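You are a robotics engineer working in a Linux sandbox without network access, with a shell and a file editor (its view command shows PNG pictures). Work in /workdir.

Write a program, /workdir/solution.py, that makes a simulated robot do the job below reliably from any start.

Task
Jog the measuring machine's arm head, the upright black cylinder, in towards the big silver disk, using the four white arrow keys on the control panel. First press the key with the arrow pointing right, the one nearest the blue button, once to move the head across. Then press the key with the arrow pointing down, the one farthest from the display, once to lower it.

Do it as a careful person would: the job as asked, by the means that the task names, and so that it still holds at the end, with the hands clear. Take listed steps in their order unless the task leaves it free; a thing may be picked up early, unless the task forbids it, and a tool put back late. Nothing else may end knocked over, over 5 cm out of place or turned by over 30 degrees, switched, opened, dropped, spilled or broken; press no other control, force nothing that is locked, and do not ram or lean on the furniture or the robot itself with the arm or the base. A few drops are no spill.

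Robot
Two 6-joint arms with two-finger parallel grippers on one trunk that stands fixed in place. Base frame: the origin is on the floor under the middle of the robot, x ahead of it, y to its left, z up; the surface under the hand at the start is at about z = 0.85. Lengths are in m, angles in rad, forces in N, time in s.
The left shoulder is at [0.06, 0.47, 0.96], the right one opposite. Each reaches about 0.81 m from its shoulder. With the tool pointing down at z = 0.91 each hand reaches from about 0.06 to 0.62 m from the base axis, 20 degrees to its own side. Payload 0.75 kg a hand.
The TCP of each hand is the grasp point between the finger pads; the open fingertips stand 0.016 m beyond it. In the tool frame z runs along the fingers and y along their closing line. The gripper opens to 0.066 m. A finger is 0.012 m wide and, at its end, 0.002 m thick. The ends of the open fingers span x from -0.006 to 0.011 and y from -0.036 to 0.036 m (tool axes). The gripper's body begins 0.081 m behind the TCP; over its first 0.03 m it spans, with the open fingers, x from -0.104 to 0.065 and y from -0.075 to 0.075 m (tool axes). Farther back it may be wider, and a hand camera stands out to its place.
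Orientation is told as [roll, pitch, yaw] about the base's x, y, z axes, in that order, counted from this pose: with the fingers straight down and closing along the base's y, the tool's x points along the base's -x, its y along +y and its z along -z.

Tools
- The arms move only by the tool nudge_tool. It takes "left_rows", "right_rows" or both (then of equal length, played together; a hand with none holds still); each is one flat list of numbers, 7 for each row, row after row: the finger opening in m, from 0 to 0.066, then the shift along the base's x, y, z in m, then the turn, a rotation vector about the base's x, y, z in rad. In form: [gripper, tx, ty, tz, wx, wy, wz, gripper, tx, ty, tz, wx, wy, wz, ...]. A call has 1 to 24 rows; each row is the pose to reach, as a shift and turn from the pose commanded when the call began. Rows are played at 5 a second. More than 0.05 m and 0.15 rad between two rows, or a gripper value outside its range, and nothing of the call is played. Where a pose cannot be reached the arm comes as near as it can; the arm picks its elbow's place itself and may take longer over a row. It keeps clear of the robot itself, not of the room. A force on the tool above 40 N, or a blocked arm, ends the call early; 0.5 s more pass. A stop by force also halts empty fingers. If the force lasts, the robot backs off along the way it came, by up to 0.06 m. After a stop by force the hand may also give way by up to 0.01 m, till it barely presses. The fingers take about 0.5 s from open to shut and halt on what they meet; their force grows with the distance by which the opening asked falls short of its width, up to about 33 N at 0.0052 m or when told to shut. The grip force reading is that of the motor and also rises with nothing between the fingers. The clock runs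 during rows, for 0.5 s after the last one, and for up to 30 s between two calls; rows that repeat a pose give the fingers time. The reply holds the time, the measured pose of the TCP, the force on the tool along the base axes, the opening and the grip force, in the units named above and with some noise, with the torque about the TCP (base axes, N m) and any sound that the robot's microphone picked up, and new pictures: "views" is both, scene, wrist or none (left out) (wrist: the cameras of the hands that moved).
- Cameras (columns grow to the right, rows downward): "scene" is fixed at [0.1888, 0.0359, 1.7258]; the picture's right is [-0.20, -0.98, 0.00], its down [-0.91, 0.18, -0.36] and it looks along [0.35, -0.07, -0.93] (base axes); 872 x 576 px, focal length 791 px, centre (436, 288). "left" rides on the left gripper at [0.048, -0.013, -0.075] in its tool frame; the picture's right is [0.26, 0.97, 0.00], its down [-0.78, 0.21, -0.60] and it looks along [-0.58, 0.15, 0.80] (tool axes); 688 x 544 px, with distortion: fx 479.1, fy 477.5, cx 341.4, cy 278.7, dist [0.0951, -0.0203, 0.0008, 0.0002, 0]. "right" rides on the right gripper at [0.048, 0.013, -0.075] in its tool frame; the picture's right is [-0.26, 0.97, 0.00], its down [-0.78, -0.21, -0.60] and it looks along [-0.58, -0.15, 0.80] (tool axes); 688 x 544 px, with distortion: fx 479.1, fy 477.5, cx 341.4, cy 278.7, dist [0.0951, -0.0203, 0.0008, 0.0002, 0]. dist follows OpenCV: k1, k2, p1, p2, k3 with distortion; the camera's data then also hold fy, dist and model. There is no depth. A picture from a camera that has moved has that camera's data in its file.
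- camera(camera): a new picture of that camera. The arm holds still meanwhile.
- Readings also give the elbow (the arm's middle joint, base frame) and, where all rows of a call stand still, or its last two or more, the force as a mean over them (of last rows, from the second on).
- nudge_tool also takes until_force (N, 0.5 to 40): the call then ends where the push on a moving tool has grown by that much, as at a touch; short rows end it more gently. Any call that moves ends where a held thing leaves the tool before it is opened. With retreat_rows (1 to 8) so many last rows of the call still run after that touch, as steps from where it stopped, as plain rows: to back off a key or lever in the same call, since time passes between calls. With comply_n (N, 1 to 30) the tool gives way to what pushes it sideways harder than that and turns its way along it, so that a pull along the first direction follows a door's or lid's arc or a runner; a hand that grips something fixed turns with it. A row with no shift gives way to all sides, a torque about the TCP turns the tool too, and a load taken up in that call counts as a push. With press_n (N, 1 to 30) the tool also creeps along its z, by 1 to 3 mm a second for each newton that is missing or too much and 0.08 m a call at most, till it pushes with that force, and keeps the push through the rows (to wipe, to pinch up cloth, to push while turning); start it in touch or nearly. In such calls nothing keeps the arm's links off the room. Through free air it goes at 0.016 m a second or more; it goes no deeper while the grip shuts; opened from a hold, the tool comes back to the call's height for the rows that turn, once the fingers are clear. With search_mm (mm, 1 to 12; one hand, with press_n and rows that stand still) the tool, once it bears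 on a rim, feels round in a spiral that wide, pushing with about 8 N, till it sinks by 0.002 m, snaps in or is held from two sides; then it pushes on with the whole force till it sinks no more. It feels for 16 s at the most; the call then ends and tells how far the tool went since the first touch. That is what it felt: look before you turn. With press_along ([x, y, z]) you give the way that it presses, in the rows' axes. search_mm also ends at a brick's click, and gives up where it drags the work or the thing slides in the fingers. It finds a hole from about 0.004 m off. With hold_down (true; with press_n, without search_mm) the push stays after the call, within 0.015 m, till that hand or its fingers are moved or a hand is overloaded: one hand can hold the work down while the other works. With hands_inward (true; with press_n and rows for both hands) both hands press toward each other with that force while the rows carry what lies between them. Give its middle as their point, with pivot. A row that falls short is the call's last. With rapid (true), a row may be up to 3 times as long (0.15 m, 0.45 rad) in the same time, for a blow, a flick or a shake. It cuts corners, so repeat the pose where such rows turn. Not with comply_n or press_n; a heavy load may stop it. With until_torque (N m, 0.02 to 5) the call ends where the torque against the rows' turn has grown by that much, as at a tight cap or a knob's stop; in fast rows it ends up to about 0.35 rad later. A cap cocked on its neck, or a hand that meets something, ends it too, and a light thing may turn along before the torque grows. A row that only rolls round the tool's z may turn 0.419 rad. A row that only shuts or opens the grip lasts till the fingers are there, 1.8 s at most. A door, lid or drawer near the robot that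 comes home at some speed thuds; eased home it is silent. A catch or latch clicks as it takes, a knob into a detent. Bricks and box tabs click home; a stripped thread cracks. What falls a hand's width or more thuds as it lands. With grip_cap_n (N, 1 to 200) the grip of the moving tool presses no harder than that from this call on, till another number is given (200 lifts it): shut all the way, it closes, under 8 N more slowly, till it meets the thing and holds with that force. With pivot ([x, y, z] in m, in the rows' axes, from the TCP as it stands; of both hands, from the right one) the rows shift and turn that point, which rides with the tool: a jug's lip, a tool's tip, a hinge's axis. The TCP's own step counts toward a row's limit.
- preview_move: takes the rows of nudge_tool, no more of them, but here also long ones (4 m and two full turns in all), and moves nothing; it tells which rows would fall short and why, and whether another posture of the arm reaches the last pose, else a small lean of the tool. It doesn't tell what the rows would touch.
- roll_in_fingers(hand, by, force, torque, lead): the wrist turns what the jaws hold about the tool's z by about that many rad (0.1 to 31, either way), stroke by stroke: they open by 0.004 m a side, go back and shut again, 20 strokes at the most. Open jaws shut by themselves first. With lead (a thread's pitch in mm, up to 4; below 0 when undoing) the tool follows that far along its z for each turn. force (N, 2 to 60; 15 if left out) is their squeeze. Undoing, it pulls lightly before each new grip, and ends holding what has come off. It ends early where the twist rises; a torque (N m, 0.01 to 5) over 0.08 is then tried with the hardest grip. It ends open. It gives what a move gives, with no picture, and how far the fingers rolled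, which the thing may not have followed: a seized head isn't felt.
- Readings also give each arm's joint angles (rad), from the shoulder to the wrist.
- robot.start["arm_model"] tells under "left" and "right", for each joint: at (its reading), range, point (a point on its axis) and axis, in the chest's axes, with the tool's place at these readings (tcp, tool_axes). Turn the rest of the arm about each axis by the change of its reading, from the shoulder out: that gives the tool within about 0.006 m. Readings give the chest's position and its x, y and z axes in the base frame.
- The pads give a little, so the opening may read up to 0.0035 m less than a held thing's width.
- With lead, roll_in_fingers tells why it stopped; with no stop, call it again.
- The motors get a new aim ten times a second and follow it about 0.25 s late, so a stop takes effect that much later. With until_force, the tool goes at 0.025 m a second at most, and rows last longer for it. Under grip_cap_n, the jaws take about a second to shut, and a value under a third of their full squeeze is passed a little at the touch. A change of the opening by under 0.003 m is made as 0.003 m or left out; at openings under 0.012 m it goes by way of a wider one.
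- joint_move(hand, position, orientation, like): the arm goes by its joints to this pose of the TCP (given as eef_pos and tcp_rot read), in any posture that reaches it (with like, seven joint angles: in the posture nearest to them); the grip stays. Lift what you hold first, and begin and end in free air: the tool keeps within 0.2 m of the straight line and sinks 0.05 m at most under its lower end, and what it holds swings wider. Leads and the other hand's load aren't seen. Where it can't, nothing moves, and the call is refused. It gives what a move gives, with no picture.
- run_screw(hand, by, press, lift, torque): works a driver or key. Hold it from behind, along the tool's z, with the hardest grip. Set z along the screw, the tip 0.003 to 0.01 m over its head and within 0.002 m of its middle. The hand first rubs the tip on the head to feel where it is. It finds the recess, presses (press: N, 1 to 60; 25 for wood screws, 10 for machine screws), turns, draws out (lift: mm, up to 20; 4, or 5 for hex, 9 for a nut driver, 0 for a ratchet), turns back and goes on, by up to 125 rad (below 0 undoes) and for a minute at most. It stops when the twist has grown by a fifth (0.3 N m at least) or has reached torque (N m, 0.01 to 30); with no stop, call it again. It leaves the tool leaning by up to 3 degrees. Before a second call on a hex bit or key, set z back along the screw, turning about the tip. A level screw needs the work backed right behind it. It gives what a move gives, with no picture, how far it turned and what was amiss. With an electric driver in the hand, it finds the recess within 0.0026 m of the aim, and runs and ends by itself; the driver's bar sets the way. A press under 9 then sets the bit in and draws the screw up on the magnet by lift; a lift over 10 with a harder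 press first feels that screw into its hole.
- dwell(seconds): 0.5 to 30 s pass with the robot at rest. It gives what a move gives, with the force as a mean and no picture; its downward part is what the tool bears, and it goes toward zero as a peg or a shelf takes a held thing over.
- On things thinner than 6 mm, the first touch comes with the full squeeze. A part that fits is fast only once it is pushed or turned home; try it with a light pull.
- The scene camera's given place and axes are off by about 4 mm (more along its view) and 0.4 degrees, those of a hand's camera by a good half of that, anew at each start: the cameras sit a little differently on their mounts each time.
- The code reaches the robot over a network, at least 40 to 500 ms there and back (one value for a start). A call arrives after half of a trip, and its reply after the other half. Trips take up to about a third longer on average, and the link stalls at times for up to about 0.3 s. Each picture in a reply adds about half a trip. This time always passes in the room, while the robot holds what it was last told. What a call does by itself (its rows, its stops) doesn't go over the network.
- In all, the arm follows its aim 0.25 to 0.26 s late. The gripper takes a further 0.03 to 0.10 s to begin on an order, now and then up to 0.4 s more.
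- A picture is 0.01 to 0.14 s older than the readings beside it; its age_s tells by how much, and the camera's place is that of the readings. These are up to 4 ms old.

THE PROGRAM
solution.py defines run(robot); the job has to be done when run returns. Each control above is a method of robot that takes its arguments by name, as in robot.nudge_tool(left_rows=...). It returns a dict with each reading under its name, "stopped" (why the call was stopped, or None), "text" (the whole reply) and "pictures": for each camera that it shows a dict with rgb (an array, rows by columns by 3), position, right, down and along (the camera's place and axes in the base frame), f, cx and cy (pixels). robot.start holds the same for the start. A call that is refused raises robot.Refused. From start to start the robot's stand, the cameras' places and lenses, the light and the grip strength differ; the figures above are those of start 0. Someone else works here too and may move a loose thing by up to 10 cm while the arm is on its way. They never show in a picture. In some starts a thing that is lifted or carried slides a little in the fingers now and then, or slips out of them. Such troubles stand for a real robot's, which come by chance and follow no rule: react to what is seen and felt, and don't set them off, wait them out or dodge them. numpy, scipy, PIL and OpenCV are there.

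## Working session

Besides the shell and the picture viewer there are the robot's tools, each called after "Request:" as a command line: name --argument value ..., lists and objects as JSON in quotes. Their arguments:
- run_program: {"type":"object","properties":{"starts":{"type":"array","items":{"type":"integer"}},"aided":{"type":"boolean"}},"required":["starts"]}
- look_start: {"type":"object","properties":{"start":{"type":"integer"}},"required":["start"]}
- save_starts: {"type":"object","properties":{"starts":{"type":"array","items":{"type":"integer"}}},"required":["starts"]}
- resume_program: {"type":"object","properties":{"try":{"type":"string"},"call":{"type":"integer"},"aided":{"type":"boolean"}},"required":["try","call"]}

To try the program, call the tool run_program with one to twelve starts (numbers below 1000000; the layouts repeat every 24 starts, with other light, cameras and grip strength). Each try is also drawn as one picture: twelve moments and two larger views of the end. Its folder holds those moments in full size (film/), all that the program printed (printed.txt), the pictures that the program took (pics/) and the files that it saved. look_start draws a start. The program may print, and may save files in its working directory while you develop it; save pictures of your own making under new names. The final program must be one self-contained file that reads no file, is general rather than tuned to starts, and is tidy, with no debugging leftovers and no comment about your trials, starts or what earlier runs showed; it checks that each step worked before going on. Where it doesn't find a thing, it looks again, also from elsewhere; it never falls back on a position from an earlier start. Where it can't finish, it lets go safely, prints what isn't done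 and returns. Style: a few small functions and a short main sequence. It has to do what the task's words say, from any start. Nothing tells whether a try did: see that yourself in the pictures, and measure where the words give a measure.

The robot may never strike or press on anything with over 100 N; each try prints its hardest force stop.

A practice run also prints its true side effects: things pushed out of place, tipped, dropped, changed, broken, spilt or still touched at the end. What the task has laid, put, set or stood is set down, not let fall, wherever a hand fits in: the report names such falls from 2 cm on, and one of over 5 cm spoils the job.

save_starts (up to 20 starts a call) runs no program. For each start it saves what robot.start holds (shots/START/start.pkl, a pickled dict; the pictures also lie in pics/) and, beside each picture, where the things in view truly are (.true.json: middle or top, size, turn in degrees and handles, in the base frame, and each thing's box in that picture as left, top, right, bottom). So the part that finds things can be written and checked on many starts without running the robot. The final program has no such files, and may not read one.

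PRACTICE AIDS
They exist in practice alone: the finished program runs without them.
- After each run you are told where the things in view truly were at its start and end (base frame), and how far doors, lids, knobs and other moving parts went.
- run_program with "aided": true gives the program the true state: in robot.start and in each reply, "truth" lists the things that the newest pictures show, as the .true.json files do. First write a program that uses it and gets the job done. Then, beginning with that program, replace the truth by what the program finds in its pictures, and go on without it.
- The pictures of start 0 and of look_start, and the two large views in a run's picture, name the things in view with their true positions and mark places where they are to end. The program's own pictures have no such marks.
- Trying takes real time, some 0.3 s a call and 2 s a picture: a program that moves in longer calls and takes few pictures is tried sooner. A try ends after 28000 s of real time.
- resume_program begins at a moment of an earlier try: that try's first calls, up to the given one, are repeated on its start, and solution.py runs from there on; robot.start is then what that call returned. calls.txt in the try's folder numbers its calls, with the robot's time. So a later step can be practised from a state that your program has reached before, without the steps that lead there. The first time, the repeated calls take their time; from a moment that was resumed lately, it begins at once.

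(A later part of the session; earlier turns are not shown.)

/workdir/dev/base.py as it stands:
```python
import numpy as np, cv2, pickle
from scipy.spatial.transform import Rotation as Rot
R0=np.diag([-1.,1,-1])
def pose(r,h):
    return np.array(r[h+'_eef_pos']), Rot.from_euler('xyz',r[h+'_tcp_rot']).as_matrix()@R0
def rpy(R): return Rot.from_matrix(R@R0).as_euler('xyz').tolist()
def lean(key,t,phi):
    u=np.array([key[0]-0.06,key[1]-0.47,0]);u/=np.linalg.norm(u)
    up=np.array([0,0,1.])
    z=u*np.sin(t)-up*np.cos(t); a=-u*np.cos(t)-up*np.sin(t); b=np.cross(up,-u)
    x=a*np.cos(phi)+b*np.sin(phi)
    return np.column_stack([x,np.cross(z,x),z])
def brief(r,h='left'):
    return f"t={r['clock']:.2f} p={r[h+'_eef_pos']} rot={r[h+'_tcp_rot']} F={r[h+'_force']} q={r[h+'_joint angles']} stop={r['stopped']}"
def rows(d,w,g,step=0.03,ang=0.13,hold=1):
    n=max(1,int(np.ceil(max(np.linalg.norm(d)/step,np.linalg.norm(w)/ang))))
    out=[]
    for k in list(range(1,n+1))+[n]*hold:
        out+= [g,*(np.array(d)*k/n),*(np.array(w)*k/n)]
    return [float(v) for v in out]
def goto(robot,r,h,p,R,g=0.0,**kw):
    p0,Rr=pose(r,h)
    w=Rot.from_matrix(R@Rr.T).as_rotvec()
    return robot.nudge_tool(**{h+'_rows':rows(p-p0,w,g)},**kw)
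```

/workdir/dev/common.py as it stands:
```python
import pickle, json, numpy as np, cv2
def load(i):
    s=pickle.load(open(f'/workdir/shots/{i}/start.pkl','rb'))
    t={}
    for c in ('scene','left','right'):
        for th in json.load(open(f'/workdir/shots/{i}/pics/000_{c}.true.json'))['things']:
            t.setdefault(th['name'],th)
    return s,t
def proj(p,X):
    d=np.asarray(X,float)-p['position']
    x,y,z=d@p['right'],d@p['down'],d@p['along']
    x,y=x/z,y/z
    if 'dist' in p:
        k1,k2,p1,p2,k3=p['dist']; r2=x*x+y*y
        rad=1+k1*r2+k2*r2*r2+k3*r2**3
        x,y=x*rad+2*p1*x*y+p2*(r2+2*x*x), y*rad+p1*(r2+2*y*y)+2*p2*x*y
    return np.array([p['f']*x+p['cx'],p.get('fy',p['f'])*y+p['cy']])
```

View /workdir/dev/a.png

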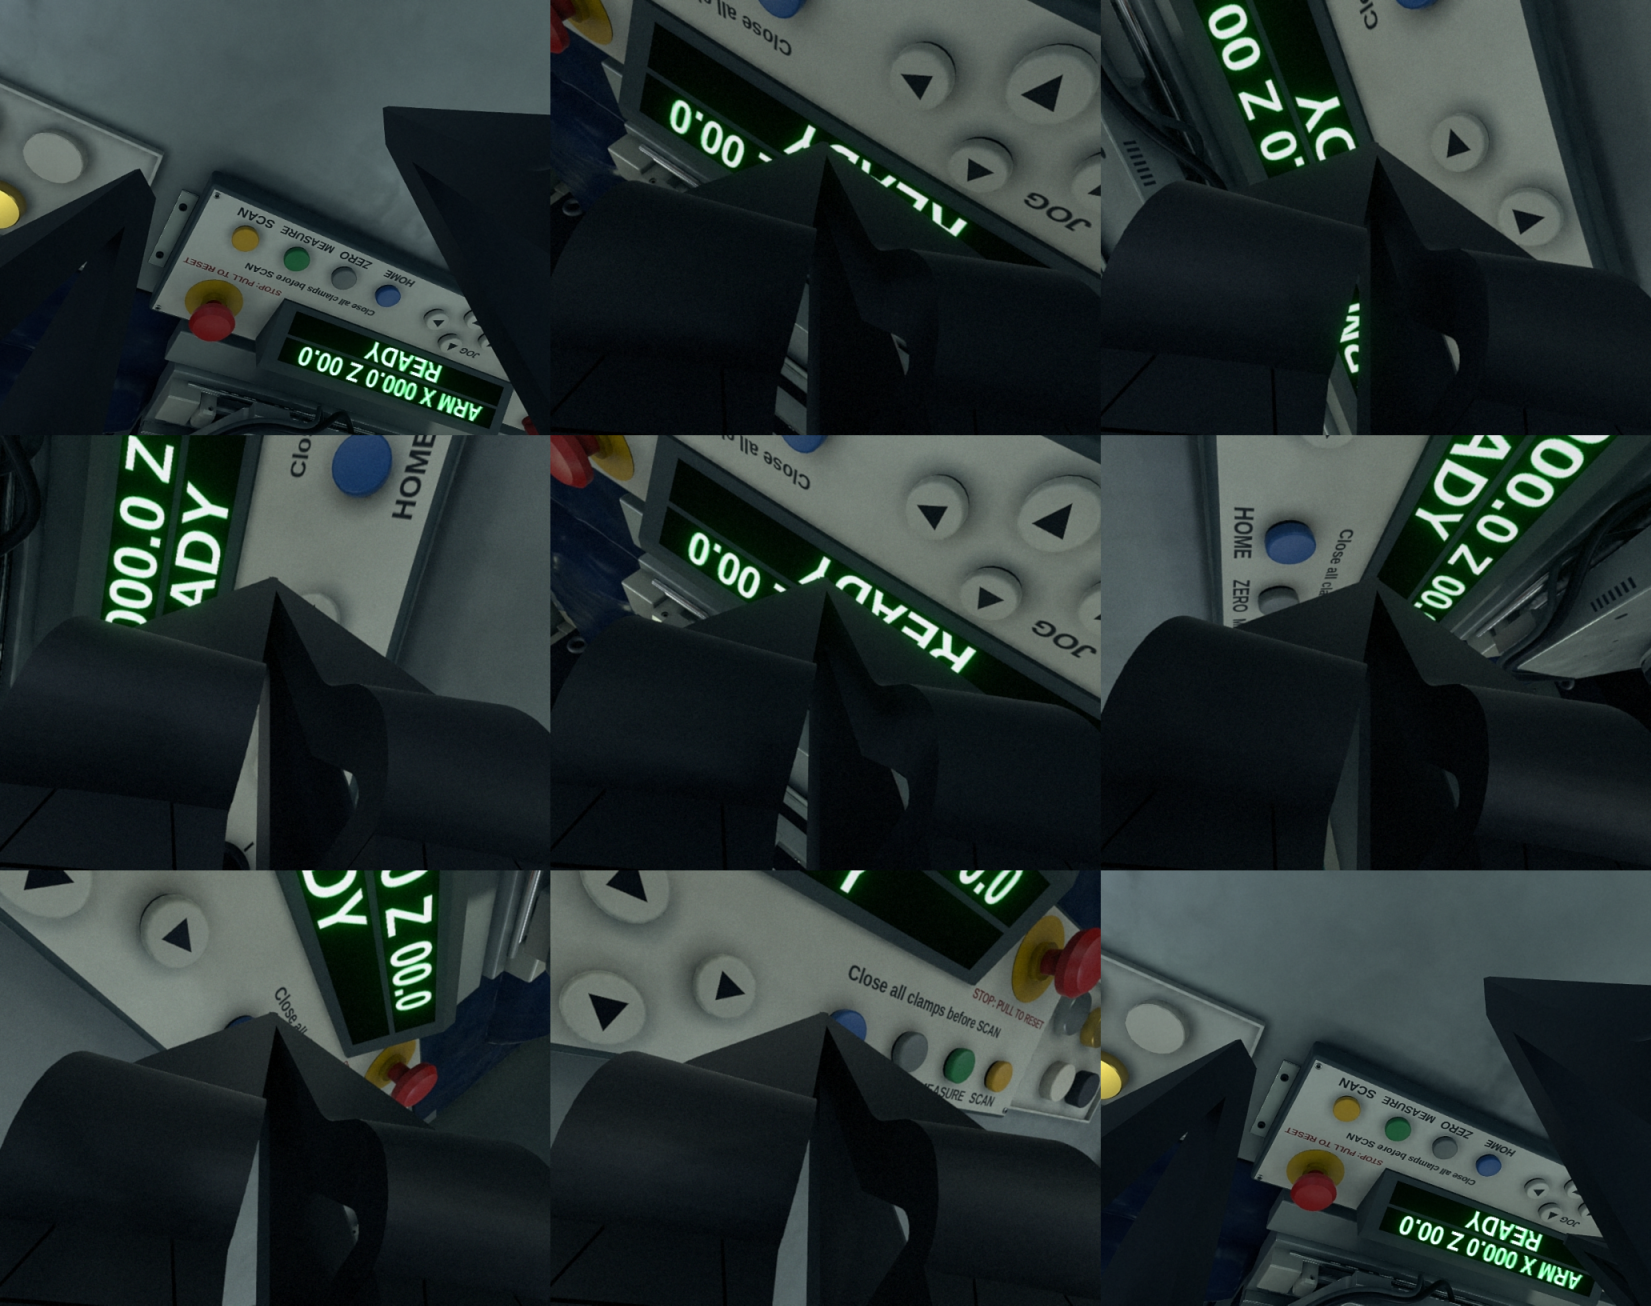

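View /workdir/runs/003_start0/film.png

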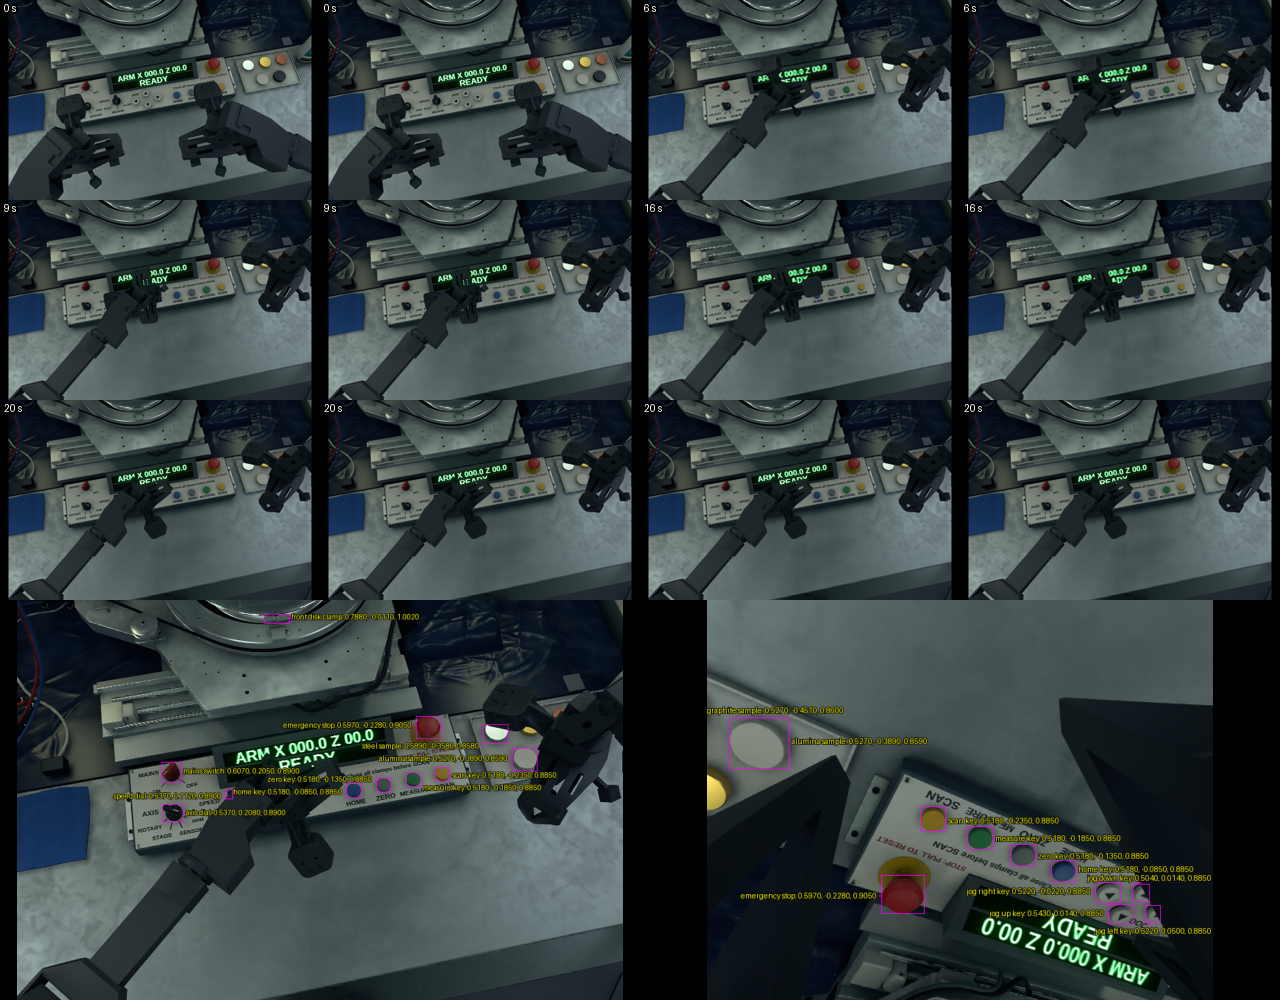

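```bash
cd /workdir; cat > dev/vis.py <<'E'
import itertools
import cv2
import numpy as np
from scipy.optimize import least_squares
from scipy.spatial.transform import Rotation

KEYPAD = {"right": 0.0 - 0.036j, "left": 0.0 + 0.036j, "up": 0.021 + 0j, "down": -0.018 + 0j, "blue": -0.004 - 0.099j}
KEY_TOP = 0.888

def project(pic, points):
    d = points - pic["position"]
    depth = np.maximum(d @ pic["along"], 1e-3)
    x, y = d @ pic["right"] / depth, d @ pic["down"] / depth
    k1, k2, p1, p2, _ = pic.get("dist", np.zeros(5))
    r2 = np.minimum(x * x + y * y, 2.0)
    radial = 1 + k1 * r2 + k2 * r2 * r2
    u = x * radial + 2 * p1 * x * y + p2 * (r2 + 2 * x * x)
    v = y * radial + 2 * p2 * x * y + p1 * (r2 + 2 * y * y)
    return np.stack([pic["f"] * u + pic["cx"], pic.get("fy", pic["f"]) * v + pic["cy"]], -1)

def top_view(pic, middle, half, step):
    span = np.arange(-half, half, step)
    x, y = np.meshgrid(middle.real + span, middle.imag + span, indexing="ij")
    pixels = project(pic, np.stack([x, y, np.full_like(x, KEY_TOP)], -1)).astype(np.float32)
    return cv2.remap(pic["rgb"], pixels, None, cv2.INTER_LINEAR).astype(np.float32), x + 1j * y

def blobs(mask, places, step, smallest, largest):
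    count, labels, stats, _ = cv2.connectedComponentsWithStats(mask.astype(np.uint8))
    for i in range(1, count):
        left, top, width, height, area = stats[i]
        if smallest < area * step**2 < largest:
            box = np.s_[top:top + height, left:left + width]
            yield places[box][labels[box] == i]

def find_marks(pic, middle, half, step=0.0005, dbg=None):
    rgb, places = top_view(pic, middle, half, step)
    rgb = cv2.GaussianBlur(rgb, (0, 0), 1.0)
    grey = rgb.mean(-1)
    size = int(0.016 / step) | 1
    ground = cv2.morphologyEx(grey, cv2.MORPH_CLOSE, np.ones((size, size), np.uint8))
    arrows, blues = [], []
    for spot in blobs(grey < 0.55 * ground, places, step, 28e-6, 110e-6):
        d = spot - spot.mean()
        r2 = np.mean(abs(d) ** 2)
        solid = len(spot) * step**2 / (2 * np.pi * r2)
        long = abs(np.mean(d**2)) / r2
        tri = np.mean(d**3) / r2**1.5
        if dbg is not None: dbg.append((spot.mean(),len(spot)*step**2*1e6,solid,long,abs(tri),np.degrees(np.angle(tri))/3))
        if solid > 0.72 and long < 0.35 and abs(tri) > 0.2:
            arrows.append(spot.mean())
    red, green, blue = rgb.transpose(2, 0, 1)
    for spot in blobs((blue > 1.8 * red + 5) & (blue > 1.2 * green), places, step, 220e-6, 700e-6):
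        d = spot - spot.mean()
        if len(spot) * step**2 / (2 * np.pi * np.mean(abs(d) ** 2)) > 0.9:
            blues.append(spot.mean())
    return np.array(arrows), np.array(blues)
E
cat > dev/t1.py <<'E'
import sys,time; sys.path.insert(0,'/workdir/dev')
from common import *; from vis import *
rel=[];st=[]
for i in range(40):
    s,t=load(i); p=s['pictures']['scene']; dbg=[]
    t0=time.time()
    a,b=find_marks(p,0.55+0j,0.35,dbg=dbg)
    k=t['jog right key']['handles'][0]; c=k[0]+1j*(k[1]+0.036)
    got={}
    for n,m in KEYPAD.items():
        L=b if n=='blue' else a
        if len(L) and abs(L-c-m).min()<0.016: got[n]=L[abs(L-c-m).argmin()]
        if n!='blue':
            d=min(dbg,key=lambda d:abs(d[0]-c-m)); st.append(d[1:])
    print(i,len(a),len(b),len(got),round(time.time()-t0,2),end=' | ')
    if len(got)==5:
        M=np.array(list(KEYPAD.values())); G=np.array([got[n] for n in KEYPAD])
        A=np.stack([G,np.ones(5)],1); co=np.linalg.lstsq(A,M,rcond=None)[0]
        rel.append(list(A@co)+[co[0]])
rel=np.array(rel); print(); print(np.round(rel.mean(0)*1e3,2), np.round(rel.std(0)*1e3,2))
st=np.array(st); print(st.min(0),st.max(0),st.mean(0)); print(st[:8].round(2))
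E
python3 dev/t1.py
```

```text
0 8 1 5 0.34 | 1 5 1 5 0.17 | 2 5 1 5 0.14 | 3 5 1 5 0.13 | 4 8 1 5 0.14 | 5 6 1 5 0.13 | 6 7 1 5 0.14 | 7 5 1 5 0.13 | 8 5 1 5 0.13 | 9 6 1 5 0.13 | 10 7 1 5 0.14 | 11 8 1 5 0.13 | 12 5 1 5 0.13 | 13 7 1 5 0.14 | 14 12 1 5 0.13 | 15 5 1 5 0.23 | 16 8 1 5 0.15 | 17 6 1 5 0.13 | 18 6 1 5 0.13 | 19 5 1 5 0.13 | 20 6 1 5 0.13 | 21 6 1 5 0.13 | 22 6 1 5 0.13 | 23 5 1 5 0.14 | 24 5 1 5 0.13 | 25 5 1 5 0.12 | 26 9 1 5 0.13 | 27 5 1 5 0.13 | 28 5 1 5 0.14 | 29 5 1 5 0.21 | 30 5 1 5 0.15 | 31 8 1 5 0.13 | 32 6 1 5 0.14 | 33 9 1 5 0.13 | 34 8 1 5 0.14 | 35 8 1 5 0.13 | 36 7 1 5 0.13 | 37 6 1 5 0.13 | 38 8 1 5 0.14 | 39 6 1 5 0.13 | 
[ 4.00000e-02-3.569e+01j -2.00000e-02+3.583e+01j  2.06800e+01+9.000e-02j
 -1.76600e+01+7.000e-02j -4.04000e+00-9.930e+01j  1.00505e+03-4.200e-01j] [0.2  0.14 0.11 0.11 0.14 8.46]
[ 4.12500000e+01  8.12772011e-01  5.80800018e-02  6.43359329e-01
 -5.97698738e+01] [55.          0.88859084  0.18483279  0.80003912 59.97737503] [48.609375    0.85189761  0.12364302  0.72201965  1.51641588]
[[ 45.     0.88   0.12   0.66  30.51]
 [ 43.5    0.87   0.1    0.68 -28.85]
 [ 42.75   0.88   0.16   0.65  -1.5 ]
 [ 45.25   0.86   0.11   0.7  -59.25]
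 [ 52.5    0.84   0.13   0.74  30.1 ]
 [ 50.75   0.82   0.13   0.8  -30.58]
 [ 54.     0.85   0.11   0.73   0.67]
 [ 51.75   0.85   0.15   0.72  59.12]]
```

```bash
cd /workdir; cat > dev/vis.py <<'E'
import itertools
import cv2
import numpy as np
from scipy.optimize import least_squares
from scipy.spatial.transform import Rotation

ARROWS = {"up": 0.0206 + 0j, "left": 0.0356j, "down": -0.0176 + 0j, "right": -0.0356j}
BLUE = -0.004 - 0.099j
KEY_TOP = 0.888
TIP = np.array([0.004, 0.0, 0.016])

def project(pic, points):
    d = points - pic["position"]
    depth = np.maximum(d @ pic["along"], 1e-3)
    x, y = d @ pic["right"] / depth, d @ pic["down"] / depth
    k1, k2, p1, p2, _ = pic.get("dist", np.zeros(5))
    r2 = np.minimum(x * x + y * y, 2.0)
    radial = 1 + k1 * r2 + k2 * r2 * r2
    u = x * radial + 2 * p1 * x * y + p2 * (r2 + 2 * x * x)
    v = y * radial + 2 * p2 * x * y + p1 * (r2 + 2 * y * y)
    return np.stack([pic["f"] * u + pic["cx"], pic.get("fy", pic["f"]) * v + pic["cy"]], -1)

def lift(place, height=0.0):
    place = np.asarray(place)
    return np.stack([place.real, place.imag, np.full(place.shape, KEY_TOP + height)], -1)

def top_view(pic, middle, half, step):
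    span = np.arange(-half, half, step)
    places = middle + span[:, None] + 1j * span
    pixels = project(pic, lift(places)).astype(np.float32)
    return cv2.remap(pic["rgb"], pixels, None, cv2.INTER_LINEAR).astype(np.float32), places

def blobs(mask, places, step, smallest, largest):
    count, labels, stats, _ = cv2.connectedComponentsWithStats(mask.astype(np.uint8))
    for i in range(1, count):
        left, top, width, height, area = stats[i]
        if smallest < area * step**2 < largest:
            box = np.s_[top:top + height, left:left + width]
            spot = places[box][labels[box] == i]
            d = spot - spot.mean()
            r2 = np.mean(abs(d) ** 2)
            yield spot.mean(), area * step**2 / (2 * np.pi * r2), np.mean(d**3) / r2**1.5

def find_marks(pic, middle, half, step=0.0005):
    rgb, places = top_view(pic, middle, half, step)
    rgb = cv2.GaussianBlur(rgb, (0, 0), 1.0)
    grey = rgb.mean(-1)
    ground = cv2.morphologyEx(grey, cv2.MORPH_CLOSE, np.ones((33, 33), np.uint8))
    arrows = [(p, t) for p, solid, t in blobs(grey < 0.55 * ground, places, step, 25e-6, 110e-6) if solid > 0.7 and abs(t) > 0.45]
    red, green, blue = rgb.transpose(2, 0, 1)
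    blues = [p for p, solid, _ in blobs((blue > 1.8 * red + 5) & (blue > 1.2 * green), places, step, 220e-6, 800e-6) if solid > 0.9]
    return arrows, blues

def name_arrows(arrows, middle, heading, within):
    named = {}
    for name, offset in ARROWS.items():
        for place, points in arrows:
            if abs(place - middle - heading * offset) < within and abs(np.angle(points / (heading * offset) ** 3)) < 0.7:
                named[name] = place
    return named

def diamonds(arrows):
    for (left, _), (right, _) in itertools.permutations(arrows, 2):
        heading = (left - right) / (ARROWS["left"] - ARROWS["right"])
        if 0.75 < abs(heading) < 1.3:
            named = name_arrows(arrows, (left + right) / 2, heading, 0.007)
            if len(named) == 4:
                yield (left + right) / 2, heading, named

def corrected(pic, tip, fix):
    turn = Rotation.from_rotvec(fix[3:]).as_matrix()
    return {**pic, "position": tip + fix[:3] + turn @ (pic["position"] - tip), **{k: turn @ pic[k] for k in ("right", "down", "along")}}

def refit(pic, tip, fix, named, middle, heading, give):
    pixels = project(corrected(pic, tip, fix), lift(list(named.values())))
    model = lift([middle + heading * ARROWS[n] for n in named])
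    def misfit(f):
        return np.r_[(project(corrected(pic, tip, f), model) - pixels).ravel() / 0.5, (f - fix) / np.repeat(give, 3)]
    s = least_squares(misfit, fix, x_scale=np.repeat([0.001, 0.01], 3))
    return s.x, np.abs(s.fun[:2*len(named)]*0.5).max()
E
cat > dev/exp.py <<'E'
def tip_of(r):
    p,R=pose(r,'left'); return p+R@TIP
def sight(r,fix,middle,heading,first=False):
    pic=r['pictures']['left']; tip=tip_of(r)
    if first:
        arrows,_=find_marks(corrected(pic,tip,fix),middle,0.12)
        c=[d for d in diamonds(arrows) if abs(np.angle(d[1]/heading))<0.5]
        fix,e=refit(pic,tip,fix,c[0][2],middle,heading,(0.03,0.15))
    arrows,_=find_marks(corrected(pic,tip,fix),middle,0.07)
    named=name_arrows(arrows,middle,heading,0.012)
    e=None
    if named: fix,e=refit(pic,tip,fix,named,middle,heading,(0.03,0.15) if first else (0.002,0.01))
    print('  sight',list(named),(fix[:3]*1e3).round(1),np.degrees(fix[3:]).round(1),e)
    return fix
def run(robot):
    r=robot.start
    arrows,blues=find_marks(r['pictures']['scene'],0.55+0j,0.35)
    middle,heading,_=[d for d in diamonds(arrows) if any(abs(b-d[0]-d[1]*BLUE)<0.01 for b in blues)][0]
    heading/=abs(heading)
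    print(middle,heading)
    log=[]
    r=robot.joint_move(hand='right',position=[middle.real-0.13,middle.imag-0.28,1.05],orientation=[0,0,0.75])
    log.append(robot.camera(camera='right'))
    R=lean(lift(middle),np.radians(38),0.4)
    off=R@TIP
    r=goto(robot,r,'left',lift(middle-0.10+0.06j,0.15)-off,R,g=0.066)
    r=goto(robot,r,'left',lift(middle-0.035+0.03j,0.08)-off,R,g=0.066,views='wrist'); log.append(r); print(brief(r))
    fix=sight(r,np.zeros(6),middle,heading,True)
    for name in ('right','down'):
        key=middle+heading*ARROWS[name]
        for h in (0.045,0.03,0.02,0.012):
            Rc=Rotation.from_rotvec(-fix[3:]).as_matrix()@R if h==0.045 and name=='right' else pose(r,'left')[1]
            r=goto(robot,r,'left',lift(key,h)-fix[:3]-Rc@TIP,Rc,views='wrist'); log.append(r); print(brief(r))
            fix=sight(r,fix,middle,heading)
            print('  tip rel',((tip_of(r)+fix[:3]-lift(key))*1e3).round(1))
        log.append(robot.camera(camera='right'))
        for k in range(9):
            r=robot.nudge_tool(left_rows=[0,0,0,-0.003,0,0,0]*3,views='wrist'); log.append(r)
            print(k,((tip_of(r)+fix[:3]-lift(key))*1e3).round(1),brief(r),[l for l in r['text'].split('\n') if 'sound' in l or 'hear' in l],[ (t['name'],t['now']) for t in r['truth'] if t['name']=='jog %s key'%name])
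            log.append(robot.camera(camera='right'))
        r=robot.nudge_tool(left_rows=[0,0,0,0.025,0,0,0,0,0,0,0.05,0,0,0],views='wrist'); log.append(r); print(r['text'])
        log.append(robot.camera(camera='right'))
    pickle.dump(log,open('log.pkl','wb'))
E
cat dev/base.py dev/vis.py dev/exp.py > solution.py
```

```text
(no output)
```

Request:
run_program --starts '[0]' --aided true

```text
start 0: the program ran to its end; ended at 40 s after 54 calls; force stops 0; side effects: none; picture: runs/004_start0/film.png
truly, at the start (base frame, m): jog right key middle [0.522, -0.022, 0.885], slid to -0.0 (shut 0.0, open 0.002); jog down key middle [0.504, 0.014, 0.885], slid to -0.0 (shut 0.0, open 0.002); speed dial middle [0.537, 0.112, 0.89], turned to 60.0 degrees (shut 0.0, open 120.0); axis dial middle [0.537, 0.208, 0.89], turned to 0.0 degrees (shut 0.0, open 120.0); jog left key middle [0.522, 0.05, 0.885], slid to -0.0 (shut 0.0, open 0.002); home key middle [0.518, -0.085, 0.885], slid to -0.0 (shut 0.0, open 0.002); zero key middle [0.518, -0.135, 0.885], slid to -0.0 (shut 0.0, open 0.002); measure key middle [0.518, -0.185, 0.885], slid to -0.0 (shut 0.0, open 0.002); jog up key middle [0.543, 0.014, 0.885], slid to -0.0 (shut 0.0, open 0.002); scan key middle [0.518, -0.235, 0.885], slid to -0.0 (shut 0.0, open 0.002); mains switch middle [0.607, 0.205, 0.89], turned to 90.0 degrees (shut 0.0, open 90.0); emergency stop middle [0.597, -0.228, 0.905], slid to -0.0 (shut 0.0, open 0.006); microfibre cloth middle [0.564, 0.422, 0.853], its own corners [[0.499, 0.492, 0.853], [0.496, 0.362, 0.855], [0.625, 0.354, 0.853], [0.628, 0.484, 0.853]], 100% lying open
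truly, at the end (base frame, m): jog right key middle [0.522, -0.022, 0.885], slid to -0.0 (shut 0.0, open 0.002); jog down key middle [0.504, 0.014, 0.885], slid to -0.0 (shut 0.0, open 0.002); jog left key middle [0.522, 0.05, 0.885], slid to -0.0 (shut 0.0, open 0.002); jog up key middle [0.543, 0.014, 0.885], slid to -0.0 (shut 0.0, open 0.002); home key middle [0.518, -0.085, 0.885], slid to -0.0 (shut 0.0, open 0.002); zero key middle [0.518, -0.135, 0.885], slid to -0.0 (shut 0.0, open 0.002); axis dial middle [0.537, 0.208, 0.89], turned to 0.0 degrees (shut 0.0, open 120.0); scan key middle [0.518, -0.235, 0.885], slid to -0.0 (shut 0.0, open 0.002); measure key middle [0.518, -0.185, 0.885], slid to -0.0 (shut 0.0, open 0.002); mains switch middle [0.607, 0.205, 0.89], turned to 90.0 degrees (shut 0.0, open 90.0); emergency stop middle [0.597, -0.228, 0.905], slid to -0.0 (shut 0.0, open 0.006); alumina sample middle [0.527, -0.389, 0.859], turned -90.0 degrees; steel sample middle [0.589, -0.358, 0.858], turned -90.0 degrees; sample tray middle [0.558, -0.42, 0.854], turned -90.0 degrees; front disk clamp middle [0.788, -0.011, 1.002], turned to 0.0 degrees (shut 0.0, open 90.0); brass sample middle [0.589, -0.42, 0.859], turned -90.0 degrees
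truly, parts that move: jog right key slides from 0 (shut) to 2 (open) mm: -0 at the start, -0 to 2.5 on the way, -0 at the end; jog down key slides from 0 (shut) to 2 (open) mm: -0 at the start, -0 to -0 on the way, -0 at the end; speed dial turns from 0 (shut) to 120 (open) degrees: 60 at the start, 60 to 60 on the way, 60 at the end; axis dial turns from 0 (shut) to 120 (open) degrees: 0 at the start, 0 to 0 on the way, 0 at the end; jog left key slides from 0 (shut) to 2 (open) mm: -0 at the start, -0 to -0 on the way, -0 at the end; home key slides from 0 (shut) to 2 (open) mm: -0 at the start, -0 to -0 on the way, -0 at the end; zero key slides from 0 (shut) to 2 (open) mm: -0 at the start, -0 to -0 on the way, -0 at the end; measure key slides from 0 (shut) to 2 (open) mm: -0 at the start, -0 to -0 on the way, -0 at the end

  tip rel [ 2.  -0.5 24.7]
0 [ 1.6 -0.3 22.8] t=28.40 p=[0.5101, 0.0204, 0.921] rot=[-0.234, -0.583, -0.372] F=[-1.7, 2.1, 2.2] q=[0.785, 0.656, 0.0, 1.178, -0.005, 0.686, 0.346] stop=None [] [('jog down key', -0.0)]
1 [ 1.8 -0.4 21.7] t=29.70 p=[0.5103, 0.0204, 0.9199] rot=[-0.236, -0.586, -0.372] F=[5.8, -5.9, 5.1] q=[0.785, 0.656, 0.0, 1.185, -0.005, 0.675, 0.346] stop=None [] [('jog down key', -0.0)]
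2 [ 2.3 -0.9 20.9] t=31.00 p=[0.5107, 0.0199, 0.9191] rot=[-0.237, -0.592, -0.37] F=[2.3, -3.1, 5.5] q=[0.785, 0.656, 0.0, 1.189, -0.005, 0.667, 0.346] stop=None [] [('jog down key', -0.0)]
3 [ 2.9 -1.  20.2] t=32.30 p=[0.5113, 0.0198, 0.9184] rot=[-0.239, -0.595, -0.369] F=[2.2, -3.6, 6.2] q=[0.785, 0.656, 0.0, 1.19, -0.005, 0.66, 0.346] stop=None [] [('jog down key', -0.0)]
4 [ 2.8 -1.4 17.4] t=33.60 p=[0.5112, 0.0194, 0.9156] rot=[-0.239, -0.595, -0.369] F=[2.9, -3.2, 6.0] q=[0.785, 0.661, 0.0, 1.194, -0.005, 0.653, 0.346] stop=None [] [('jog down key', -0.0)]
5 [ 3.1 -1.5 14.6] t=34.90 p=[0.5115, 0.0193, 0.9128] rot=[-0.239, -0.593, -0.368] F=[2.2, -3.3, 5.6] q=[0.785, 0.665, 0.0, 1.196, -0.005, 0.648, 0.346] stop=None [] [('jog down key', -0.0)]
6 [ 2.8 -1.  10.5] t=36.20 p=[0.5112, 0.0198, 0.9087] rot=[-0.239, -0.593, -0.37] F=[3.1, -3.5, 6.2] q=[0.785, 0.668, 0.0, 1.204, -0.005, 0.637, 0.344] stop=None [] [('jog down key', -0.0)]
7 [ 2.9 -1.   8.5] t=37.40 p=[0.5113, 0.0198, 0.9067] rot=[-0.239, -0.593, -0.368] F=[2.7, -3.1, 5.9] q=[0.785, 0.67, 0.0, 1.208, -0.005, 0.63, 0.344] stop=None [] [('jog down key', -0.0)]
8 [ 2.5 -0.5  5.6] t=38.70 p=[0.5109, 0.0203, 0.9038] rot=[-0.239, -0.593, -0.368] F=[2.5, -2.6, 5.9] q=[0.785, 0.67, 0.0, 1.216, -0.003, 0.62, 0.344] stop=None [] [('jog down key', -0.0)]
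clock: 39.8
left_eef_pos: [0.5094, 0.0224, 0.9184]
left_tcp_rot: [-0.217, -0.548, -0.38]
left_force: [-0.5, -1.0, -7.5]
left_torque: [-0.24, -0.27, 0.0]
left_opening: 0.0
left_finger_force: 25.3
left_joint angles: [0.785, 0.67, 0.0, 1.148, -0.005, 0.74, 0.346]
left_elbow: [0.225, 0.3051, 1.1579]
right_eef_pos: [0.3908, -0.2663, 1.0387]
right_tcp_rot: [0.005, 0.028, 0.747]
right_force: [5.4, 3.2, 1.1]
right_torque: [-0.03, 0.05, -0.07]
right_opening: 0.066
right_finger_force: 0.0
right_joint angles: [0.553, 0.119, 0.0, 1.494, -0.002, 1.559, -0.195]
right_elbow: [0.1399, -0.42, 1.2509]
left joints allow a turn about the tool's z of: [3.316, -2.618]
chest position: [-0.0001, -0.0001, 0.9601]
chest axes: [[1.0, 0.0, 0.0], [0.0, 1.0, 0.0], [0.0, 0.0, 1.0]]
```

```bash
cd /workdir; head -75 runs/004_start0/printed.txt | grep -v "^right_\|^chest\|^left_" | sed 's/stop=None//' | cut -c1-230; python3 -c "
import pickle,cv2,numpy as np,glob
log=pickle.load(open('runs/004_start0/log.pkl','rb'))
L=[l['pictures']['left']['rgb'] for l in log if 'left' in l['pictures']]
Rr=[l['pictures']['right']['rgb'] for l in log if 'right' in l['pictures']]
print(len(L),len(Rr))
ims=[L[i][:340] for i in (0,1,4,10,13,15,18,27)]
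a=np.vstack([np.hstack(ims[i*2:i*2+2]) for i in range(4)])
cv2.imwrite('dev/a.png',a[...,::-1])
ims=[x[260:,340:][::-1,::-1] for x in Rr[:12]]
cv2.imwrite('dev/b.png',np.vstack([np.hstack(ims[i*4:i*4+4]) for i in range(3)])[...,::-1])
"
```

```text
(0.5197842911877399+0.01341738505747161j) (0.9999997912635034-0.0006461214668175027j)
t=5.60 p=[0.478, 0.0518, 0.9783] rot=[-0.292, -0.594, -0.29] F=[-12.7, 12.1, -1.7] q=[0.785, 0.428, 0.0, 1.382, -0.003, 0.679, 0.407] 
  sight ['up', 'left', 'down', 'right'] [-10.2  -1.8   4.5] [-3.2 -0.2  2.5] 0.11329646452162478
t=7.10 p=[0.5304, -0.013, 0.9428] rot=[-0.244, -0.585, -0.358] F=[-20.7, 21.5, -3.3] q=[0.803, 0.806, 0.0, 0.833, -0.016, 0.876, 0.375] 
  sight ['up', 'right'] [-10.5  -1.6   4.4] [-3.3 -0.1  2.6] 0.02577185101796431
  tip rel [ 3.7  2.1 44. ]
t=8.10 p=[0.5269, -0.0162, 0.9322] rot=[-0.243, -0.59, -0.363] F=[4.3, -3.8, 5.2] q=[0.81, 0.806, 0.0, 0.867, -0.023, 0.836, 0.382] 
  sight ['up', 'right'] [-10.5  -2.1   5.2] [-3.3 -0.1  2.6] 0.027229617990826682
  tip rel [ 0.2 -1.6 34.3]
t=9.10 p=[0.5256, -0.0155, 0.9194] rot=[-0.244, -0.592, -0.363] F=[4.4, -4.0, 6.9] q=[0.812, 0.806, 0.0, 0.915, -0.023, 0.789, 0.382] 
  sight ['up', 'down', 'right'] [-10.8  -2.    5.1] [-3.2 -0.1  2.5] 0.03517510986571892
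  tip rel [-1.3 -0.8 21.3]
t=10.10 p=[0.5253, -0.0152, 0.9093] rot=[-0.244, -0.59, -0.365] F=[3.1, -4.0, 6.2] q=[0.812, 0.813, 0.0, 0.934, -0.021, 0.763, 0.382] 
  sight ['up', 'down', 'right'] [-10.5  -2.    4.8] [-3.2  0.   2.4] 0.03865783013645796
  tip rel [-1.3 -0.5 11. ]
0 [-1.4 -0.5  9. ] t=11.40 p=[0.5252, -0.0152, 0.9073] rot=[-0.244, -0.591, -0.365] F=[2.7, -4.5, 5.1] q=[0.81, 0.815, 0.0, 0.939, -0.021, 0.756, 0.382]  [] [('jog right key', -0.0)]
1 [-1.2 -0.5  5.8] t=12.60 p=[0.5254, -0.0151, 0.9041] rot=[-0.245, -0.59, -0.365] F=[3.4, -3.1, 5.8] q=[0.81, 0.817, 0.0, 0.942, -0.021, 0.749, 0.382]  [] [('jog right key', -0.0)]
2 [-0.8 -1.1  3.6] t=13.90 p=[0.5258, -0.0158, 0.9019] rot=[-0.244, -0.591, -0.365] F=[4.6, -4.5, 6.1] q=[0.81, 0.82, 0.0, 0.944, -0.021, 0.742, 0.38]  [] [('jog right key', 0.0002)]
3 [-0.7 -1.2  3.1] t=15.20 p=[0.5259, -0.0158, 0.9014] rot=[-0.246, -0.596, -0.365] F=[2.9, -2.6, 7.1] q=[0.81, 0.822, 0.0, 0.948, -0.021, 0.737, 0.38]  [] [('jog right key', 0.0007)]
4 [ 0.1 -1.7  1. ] t=16.50 p=[0.5266, -0.0163, 0.8992] rot=[-0.246, -0.6, -0.365] F=[6.6, -7.4, 8.9] q=[0.812, 0.824, 0.0, 0.953, -0.023, 0.724, 0.38]  ['heard: click'] [('jog right key', 0.0025)]
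5 [ 0.3 -2.   0.9] t=17.80 p=[0.5268, -0.0165, 0.8991] rot=[-0.248, -0.604, -0.365] F=[5.9, -5.3, 11.4] q=[0.812, 0.824, 0.0, 0.955, -0.024, 0.719, 0.38]  [] [('jog right key', 0.0025)]
6 [ 0.9 -2.5  0.8] t=19.00 p=[0.5273, -0.017, 0.899] rot=[-0.249, -0.607, -0.364] F=[5.7, -6.8, 12.6] q=[0.812, 0.824, 0.0, 0.956, -0.026, 0.712, 0.38]  [] [('jog right key', 0.0025)]
7 [ 1.1 -2.8  0.8] t=20.30 p=[0.5275, -0.0173, 0.899] rot=[-0.25, -0.611, -0.363] F=[4.4, -5.3, 12.5] q=[0.812, 0.824, 0.0, 0.958, -0.026, 0.707, 0.38]  [] [('jog right key', 0.0025)]
8 [ 1.5 -3.2  0.7] t=21.60 p=[0.5279, -0.0176, 0.8988] rot=[-0.253, -0.614, -0.363] F=[0.3, 0.1, 13.5] q=[0.812, 0.824, 0.0, 0.96, -0.026, 0.702, 0.38]  [] [('jog right key', 0.0025)]
clock: 22.9
left joints allow a turn about the tool's z of: [3.316, -2.618]
t=24.20 p=[0.5105, 0.0182, 0.9418] rot=[-0.218, -0.553, -0.381] F=[18.1, -20.5, 0.0] q=[0.789, 0.661, 0.0, 1.086, -0.009, 0.805, 0.349] 
  sight ['up', 'left', 'down', 'right'] [-9.9 -2.1  5.5] [-3.1 -0.1  2.6] 0.14260734605250036
  tip rel [ 1.6 -2.3 43.9]
t=25.20 p=[0.5076, 0.0217, 0.9273] rot=[-0.218, -0.553, -0.381] F=[18.9, -20.0, -0.7] q=[0.787, 0.656, 0.0, 1.143, -0.007, 0.752, 0.349] 
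  sight ['up', 'left', 'down', 'right'] [-10.4  -2.3   5.2] [-3.  -0.1  2.6] 0.08091774928979589
  tip rel [-1.8  1.  29.1]
t=26.20 p=[0.5088, 0.0203, 0.9269] rot=[-0.223, -0.565, -0.377] F=[14.1, -14.0, 1.8] q=[0.787, 0.656, 0.0, 1.15, -0.007, 0.731, 0.347] 
  sight ['up', 'left', 'down', 'right'] [-10.   -1.9   5. ] [-3.1 -0.   2.5] 0.15816984431245373
  tip rel [-0.1 -0.2 28.6]
t=27.20 p=[0.5105, 0.0202, 0.9229] rot=[-0.232, -0.583, -0.372] F=[6.6, -8.2, 3.5] q=[0.785, 0.656, 0.0, 1.173, -0.005, 0.693, 0.346] 
  sight ['up', 'left', 'down', 'right'] [-9.9 -1.9  5. ] [-3.2 -0.   2.4] 0.07475712611994823
  tip rel [ 2.  -0.5 24.7]
0 [ 1.6 -0.3 22.8] t=28.40 p=[0.5101, 0.0204, 0.921] rot=[-0.234, -0.583, -0.372] F=[-1.7, 2.1, 2.2] q=[0.785, 0.656, 0.0, 1.178, -0.005, 0.686, 0.346]  [] [('jog down key', -0.0)]
1 [ 1.8 -0.4 21.7] t=29.70 p=[0.5103, 0.0204, 0.9199] rot=[-0.236, -0.586, -0.372] F=[5.8, -5.9, 5.1] q=[0.785, 0.656, 0.0, 1.185, -0.005, 0.675, 0.346]  [] [('jog down key', -0.0)]
2 [ 2.3 -0.9 20.9] t=31.00 p=[0.5107, 0.0199, 0.9191] rot=[-0.237, -0.592, -0.37] F=[2.3, -3.1, 5.5] q=[0.785, 0.656, 0.0, 1.189, -0.005, 0.667, 0.346]  [] [('jog down key', -0.0)]
3 [ 2.9 -1.  20.2] t=32.30 p=[0.5113, 0.0198, 0.9184] rot=[-0.239, -0.595, -0.369] F=[2.2, -3.6, 6.2] q=[0.785, 0.656, 0.0, 1.19, -0.005, 0.66, 0.346]  [] [('jog down key', -0.0)]
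4 [ 2.8 -1.4 17.4] t=33.60 p=[0.5112, 0.0194, 0.9156] rot=[-0.239, -0.595, -0.369] F=[2.9, -3.2, 6.0] q=[0.785, 0.661, 0.0, 1.194, -0.005, 0.653, 0.346]  [] [('jog down key', -0.0)]
5 [ 3.1 -1.5 14.6] t=34.90 p=[0.5115, 0.0193, 0.9128] rot=[-0.239, -0.593, -0.368] F=[2.2, -3.3, 5.6] q=[0.785, 0.665, 0.0, 1.196, -0.005, 0.648, 0.346]  [] [('jog down key', -0.0)]
6 [ 2.8 -1.  10.5] t=36.20 p=[0.5112, 0.0198, 0.9087] rot=[-0.239, -0.593, -0.37] F=[3.1, -3.5, 6.2] q=[0.785, 0.668, 0.0, 1.204, -0.005, 0.637, 0.344]  [] [('jog down key', -0.0)]
7 [ 2.9 -1.   8.5] t=37.40 p=[0.5113, 0.0198, 0.9067] rot=[-0.239, -0.593, -0.368] F=[2.7, -3.1, 5.9] q=[0.785, 0.67, 0.0, 1.208, -0.005, 0.63, 0.344]  [] [('jog down key', -0.0)]
8 [ 2.5 -0.5  5.6] t=38.70 p=[0.5109, 0.0203, 0.9038] rot=[-0.239, -0.593, -0.368] F=[2.5, -2.6, 5.9] q=[0.785, 0.67, 0.0, 1.216, -0.003, 0.62, 0.344]  [] [('jog down key', -0.0)]
clock: 39.8
29 23
```

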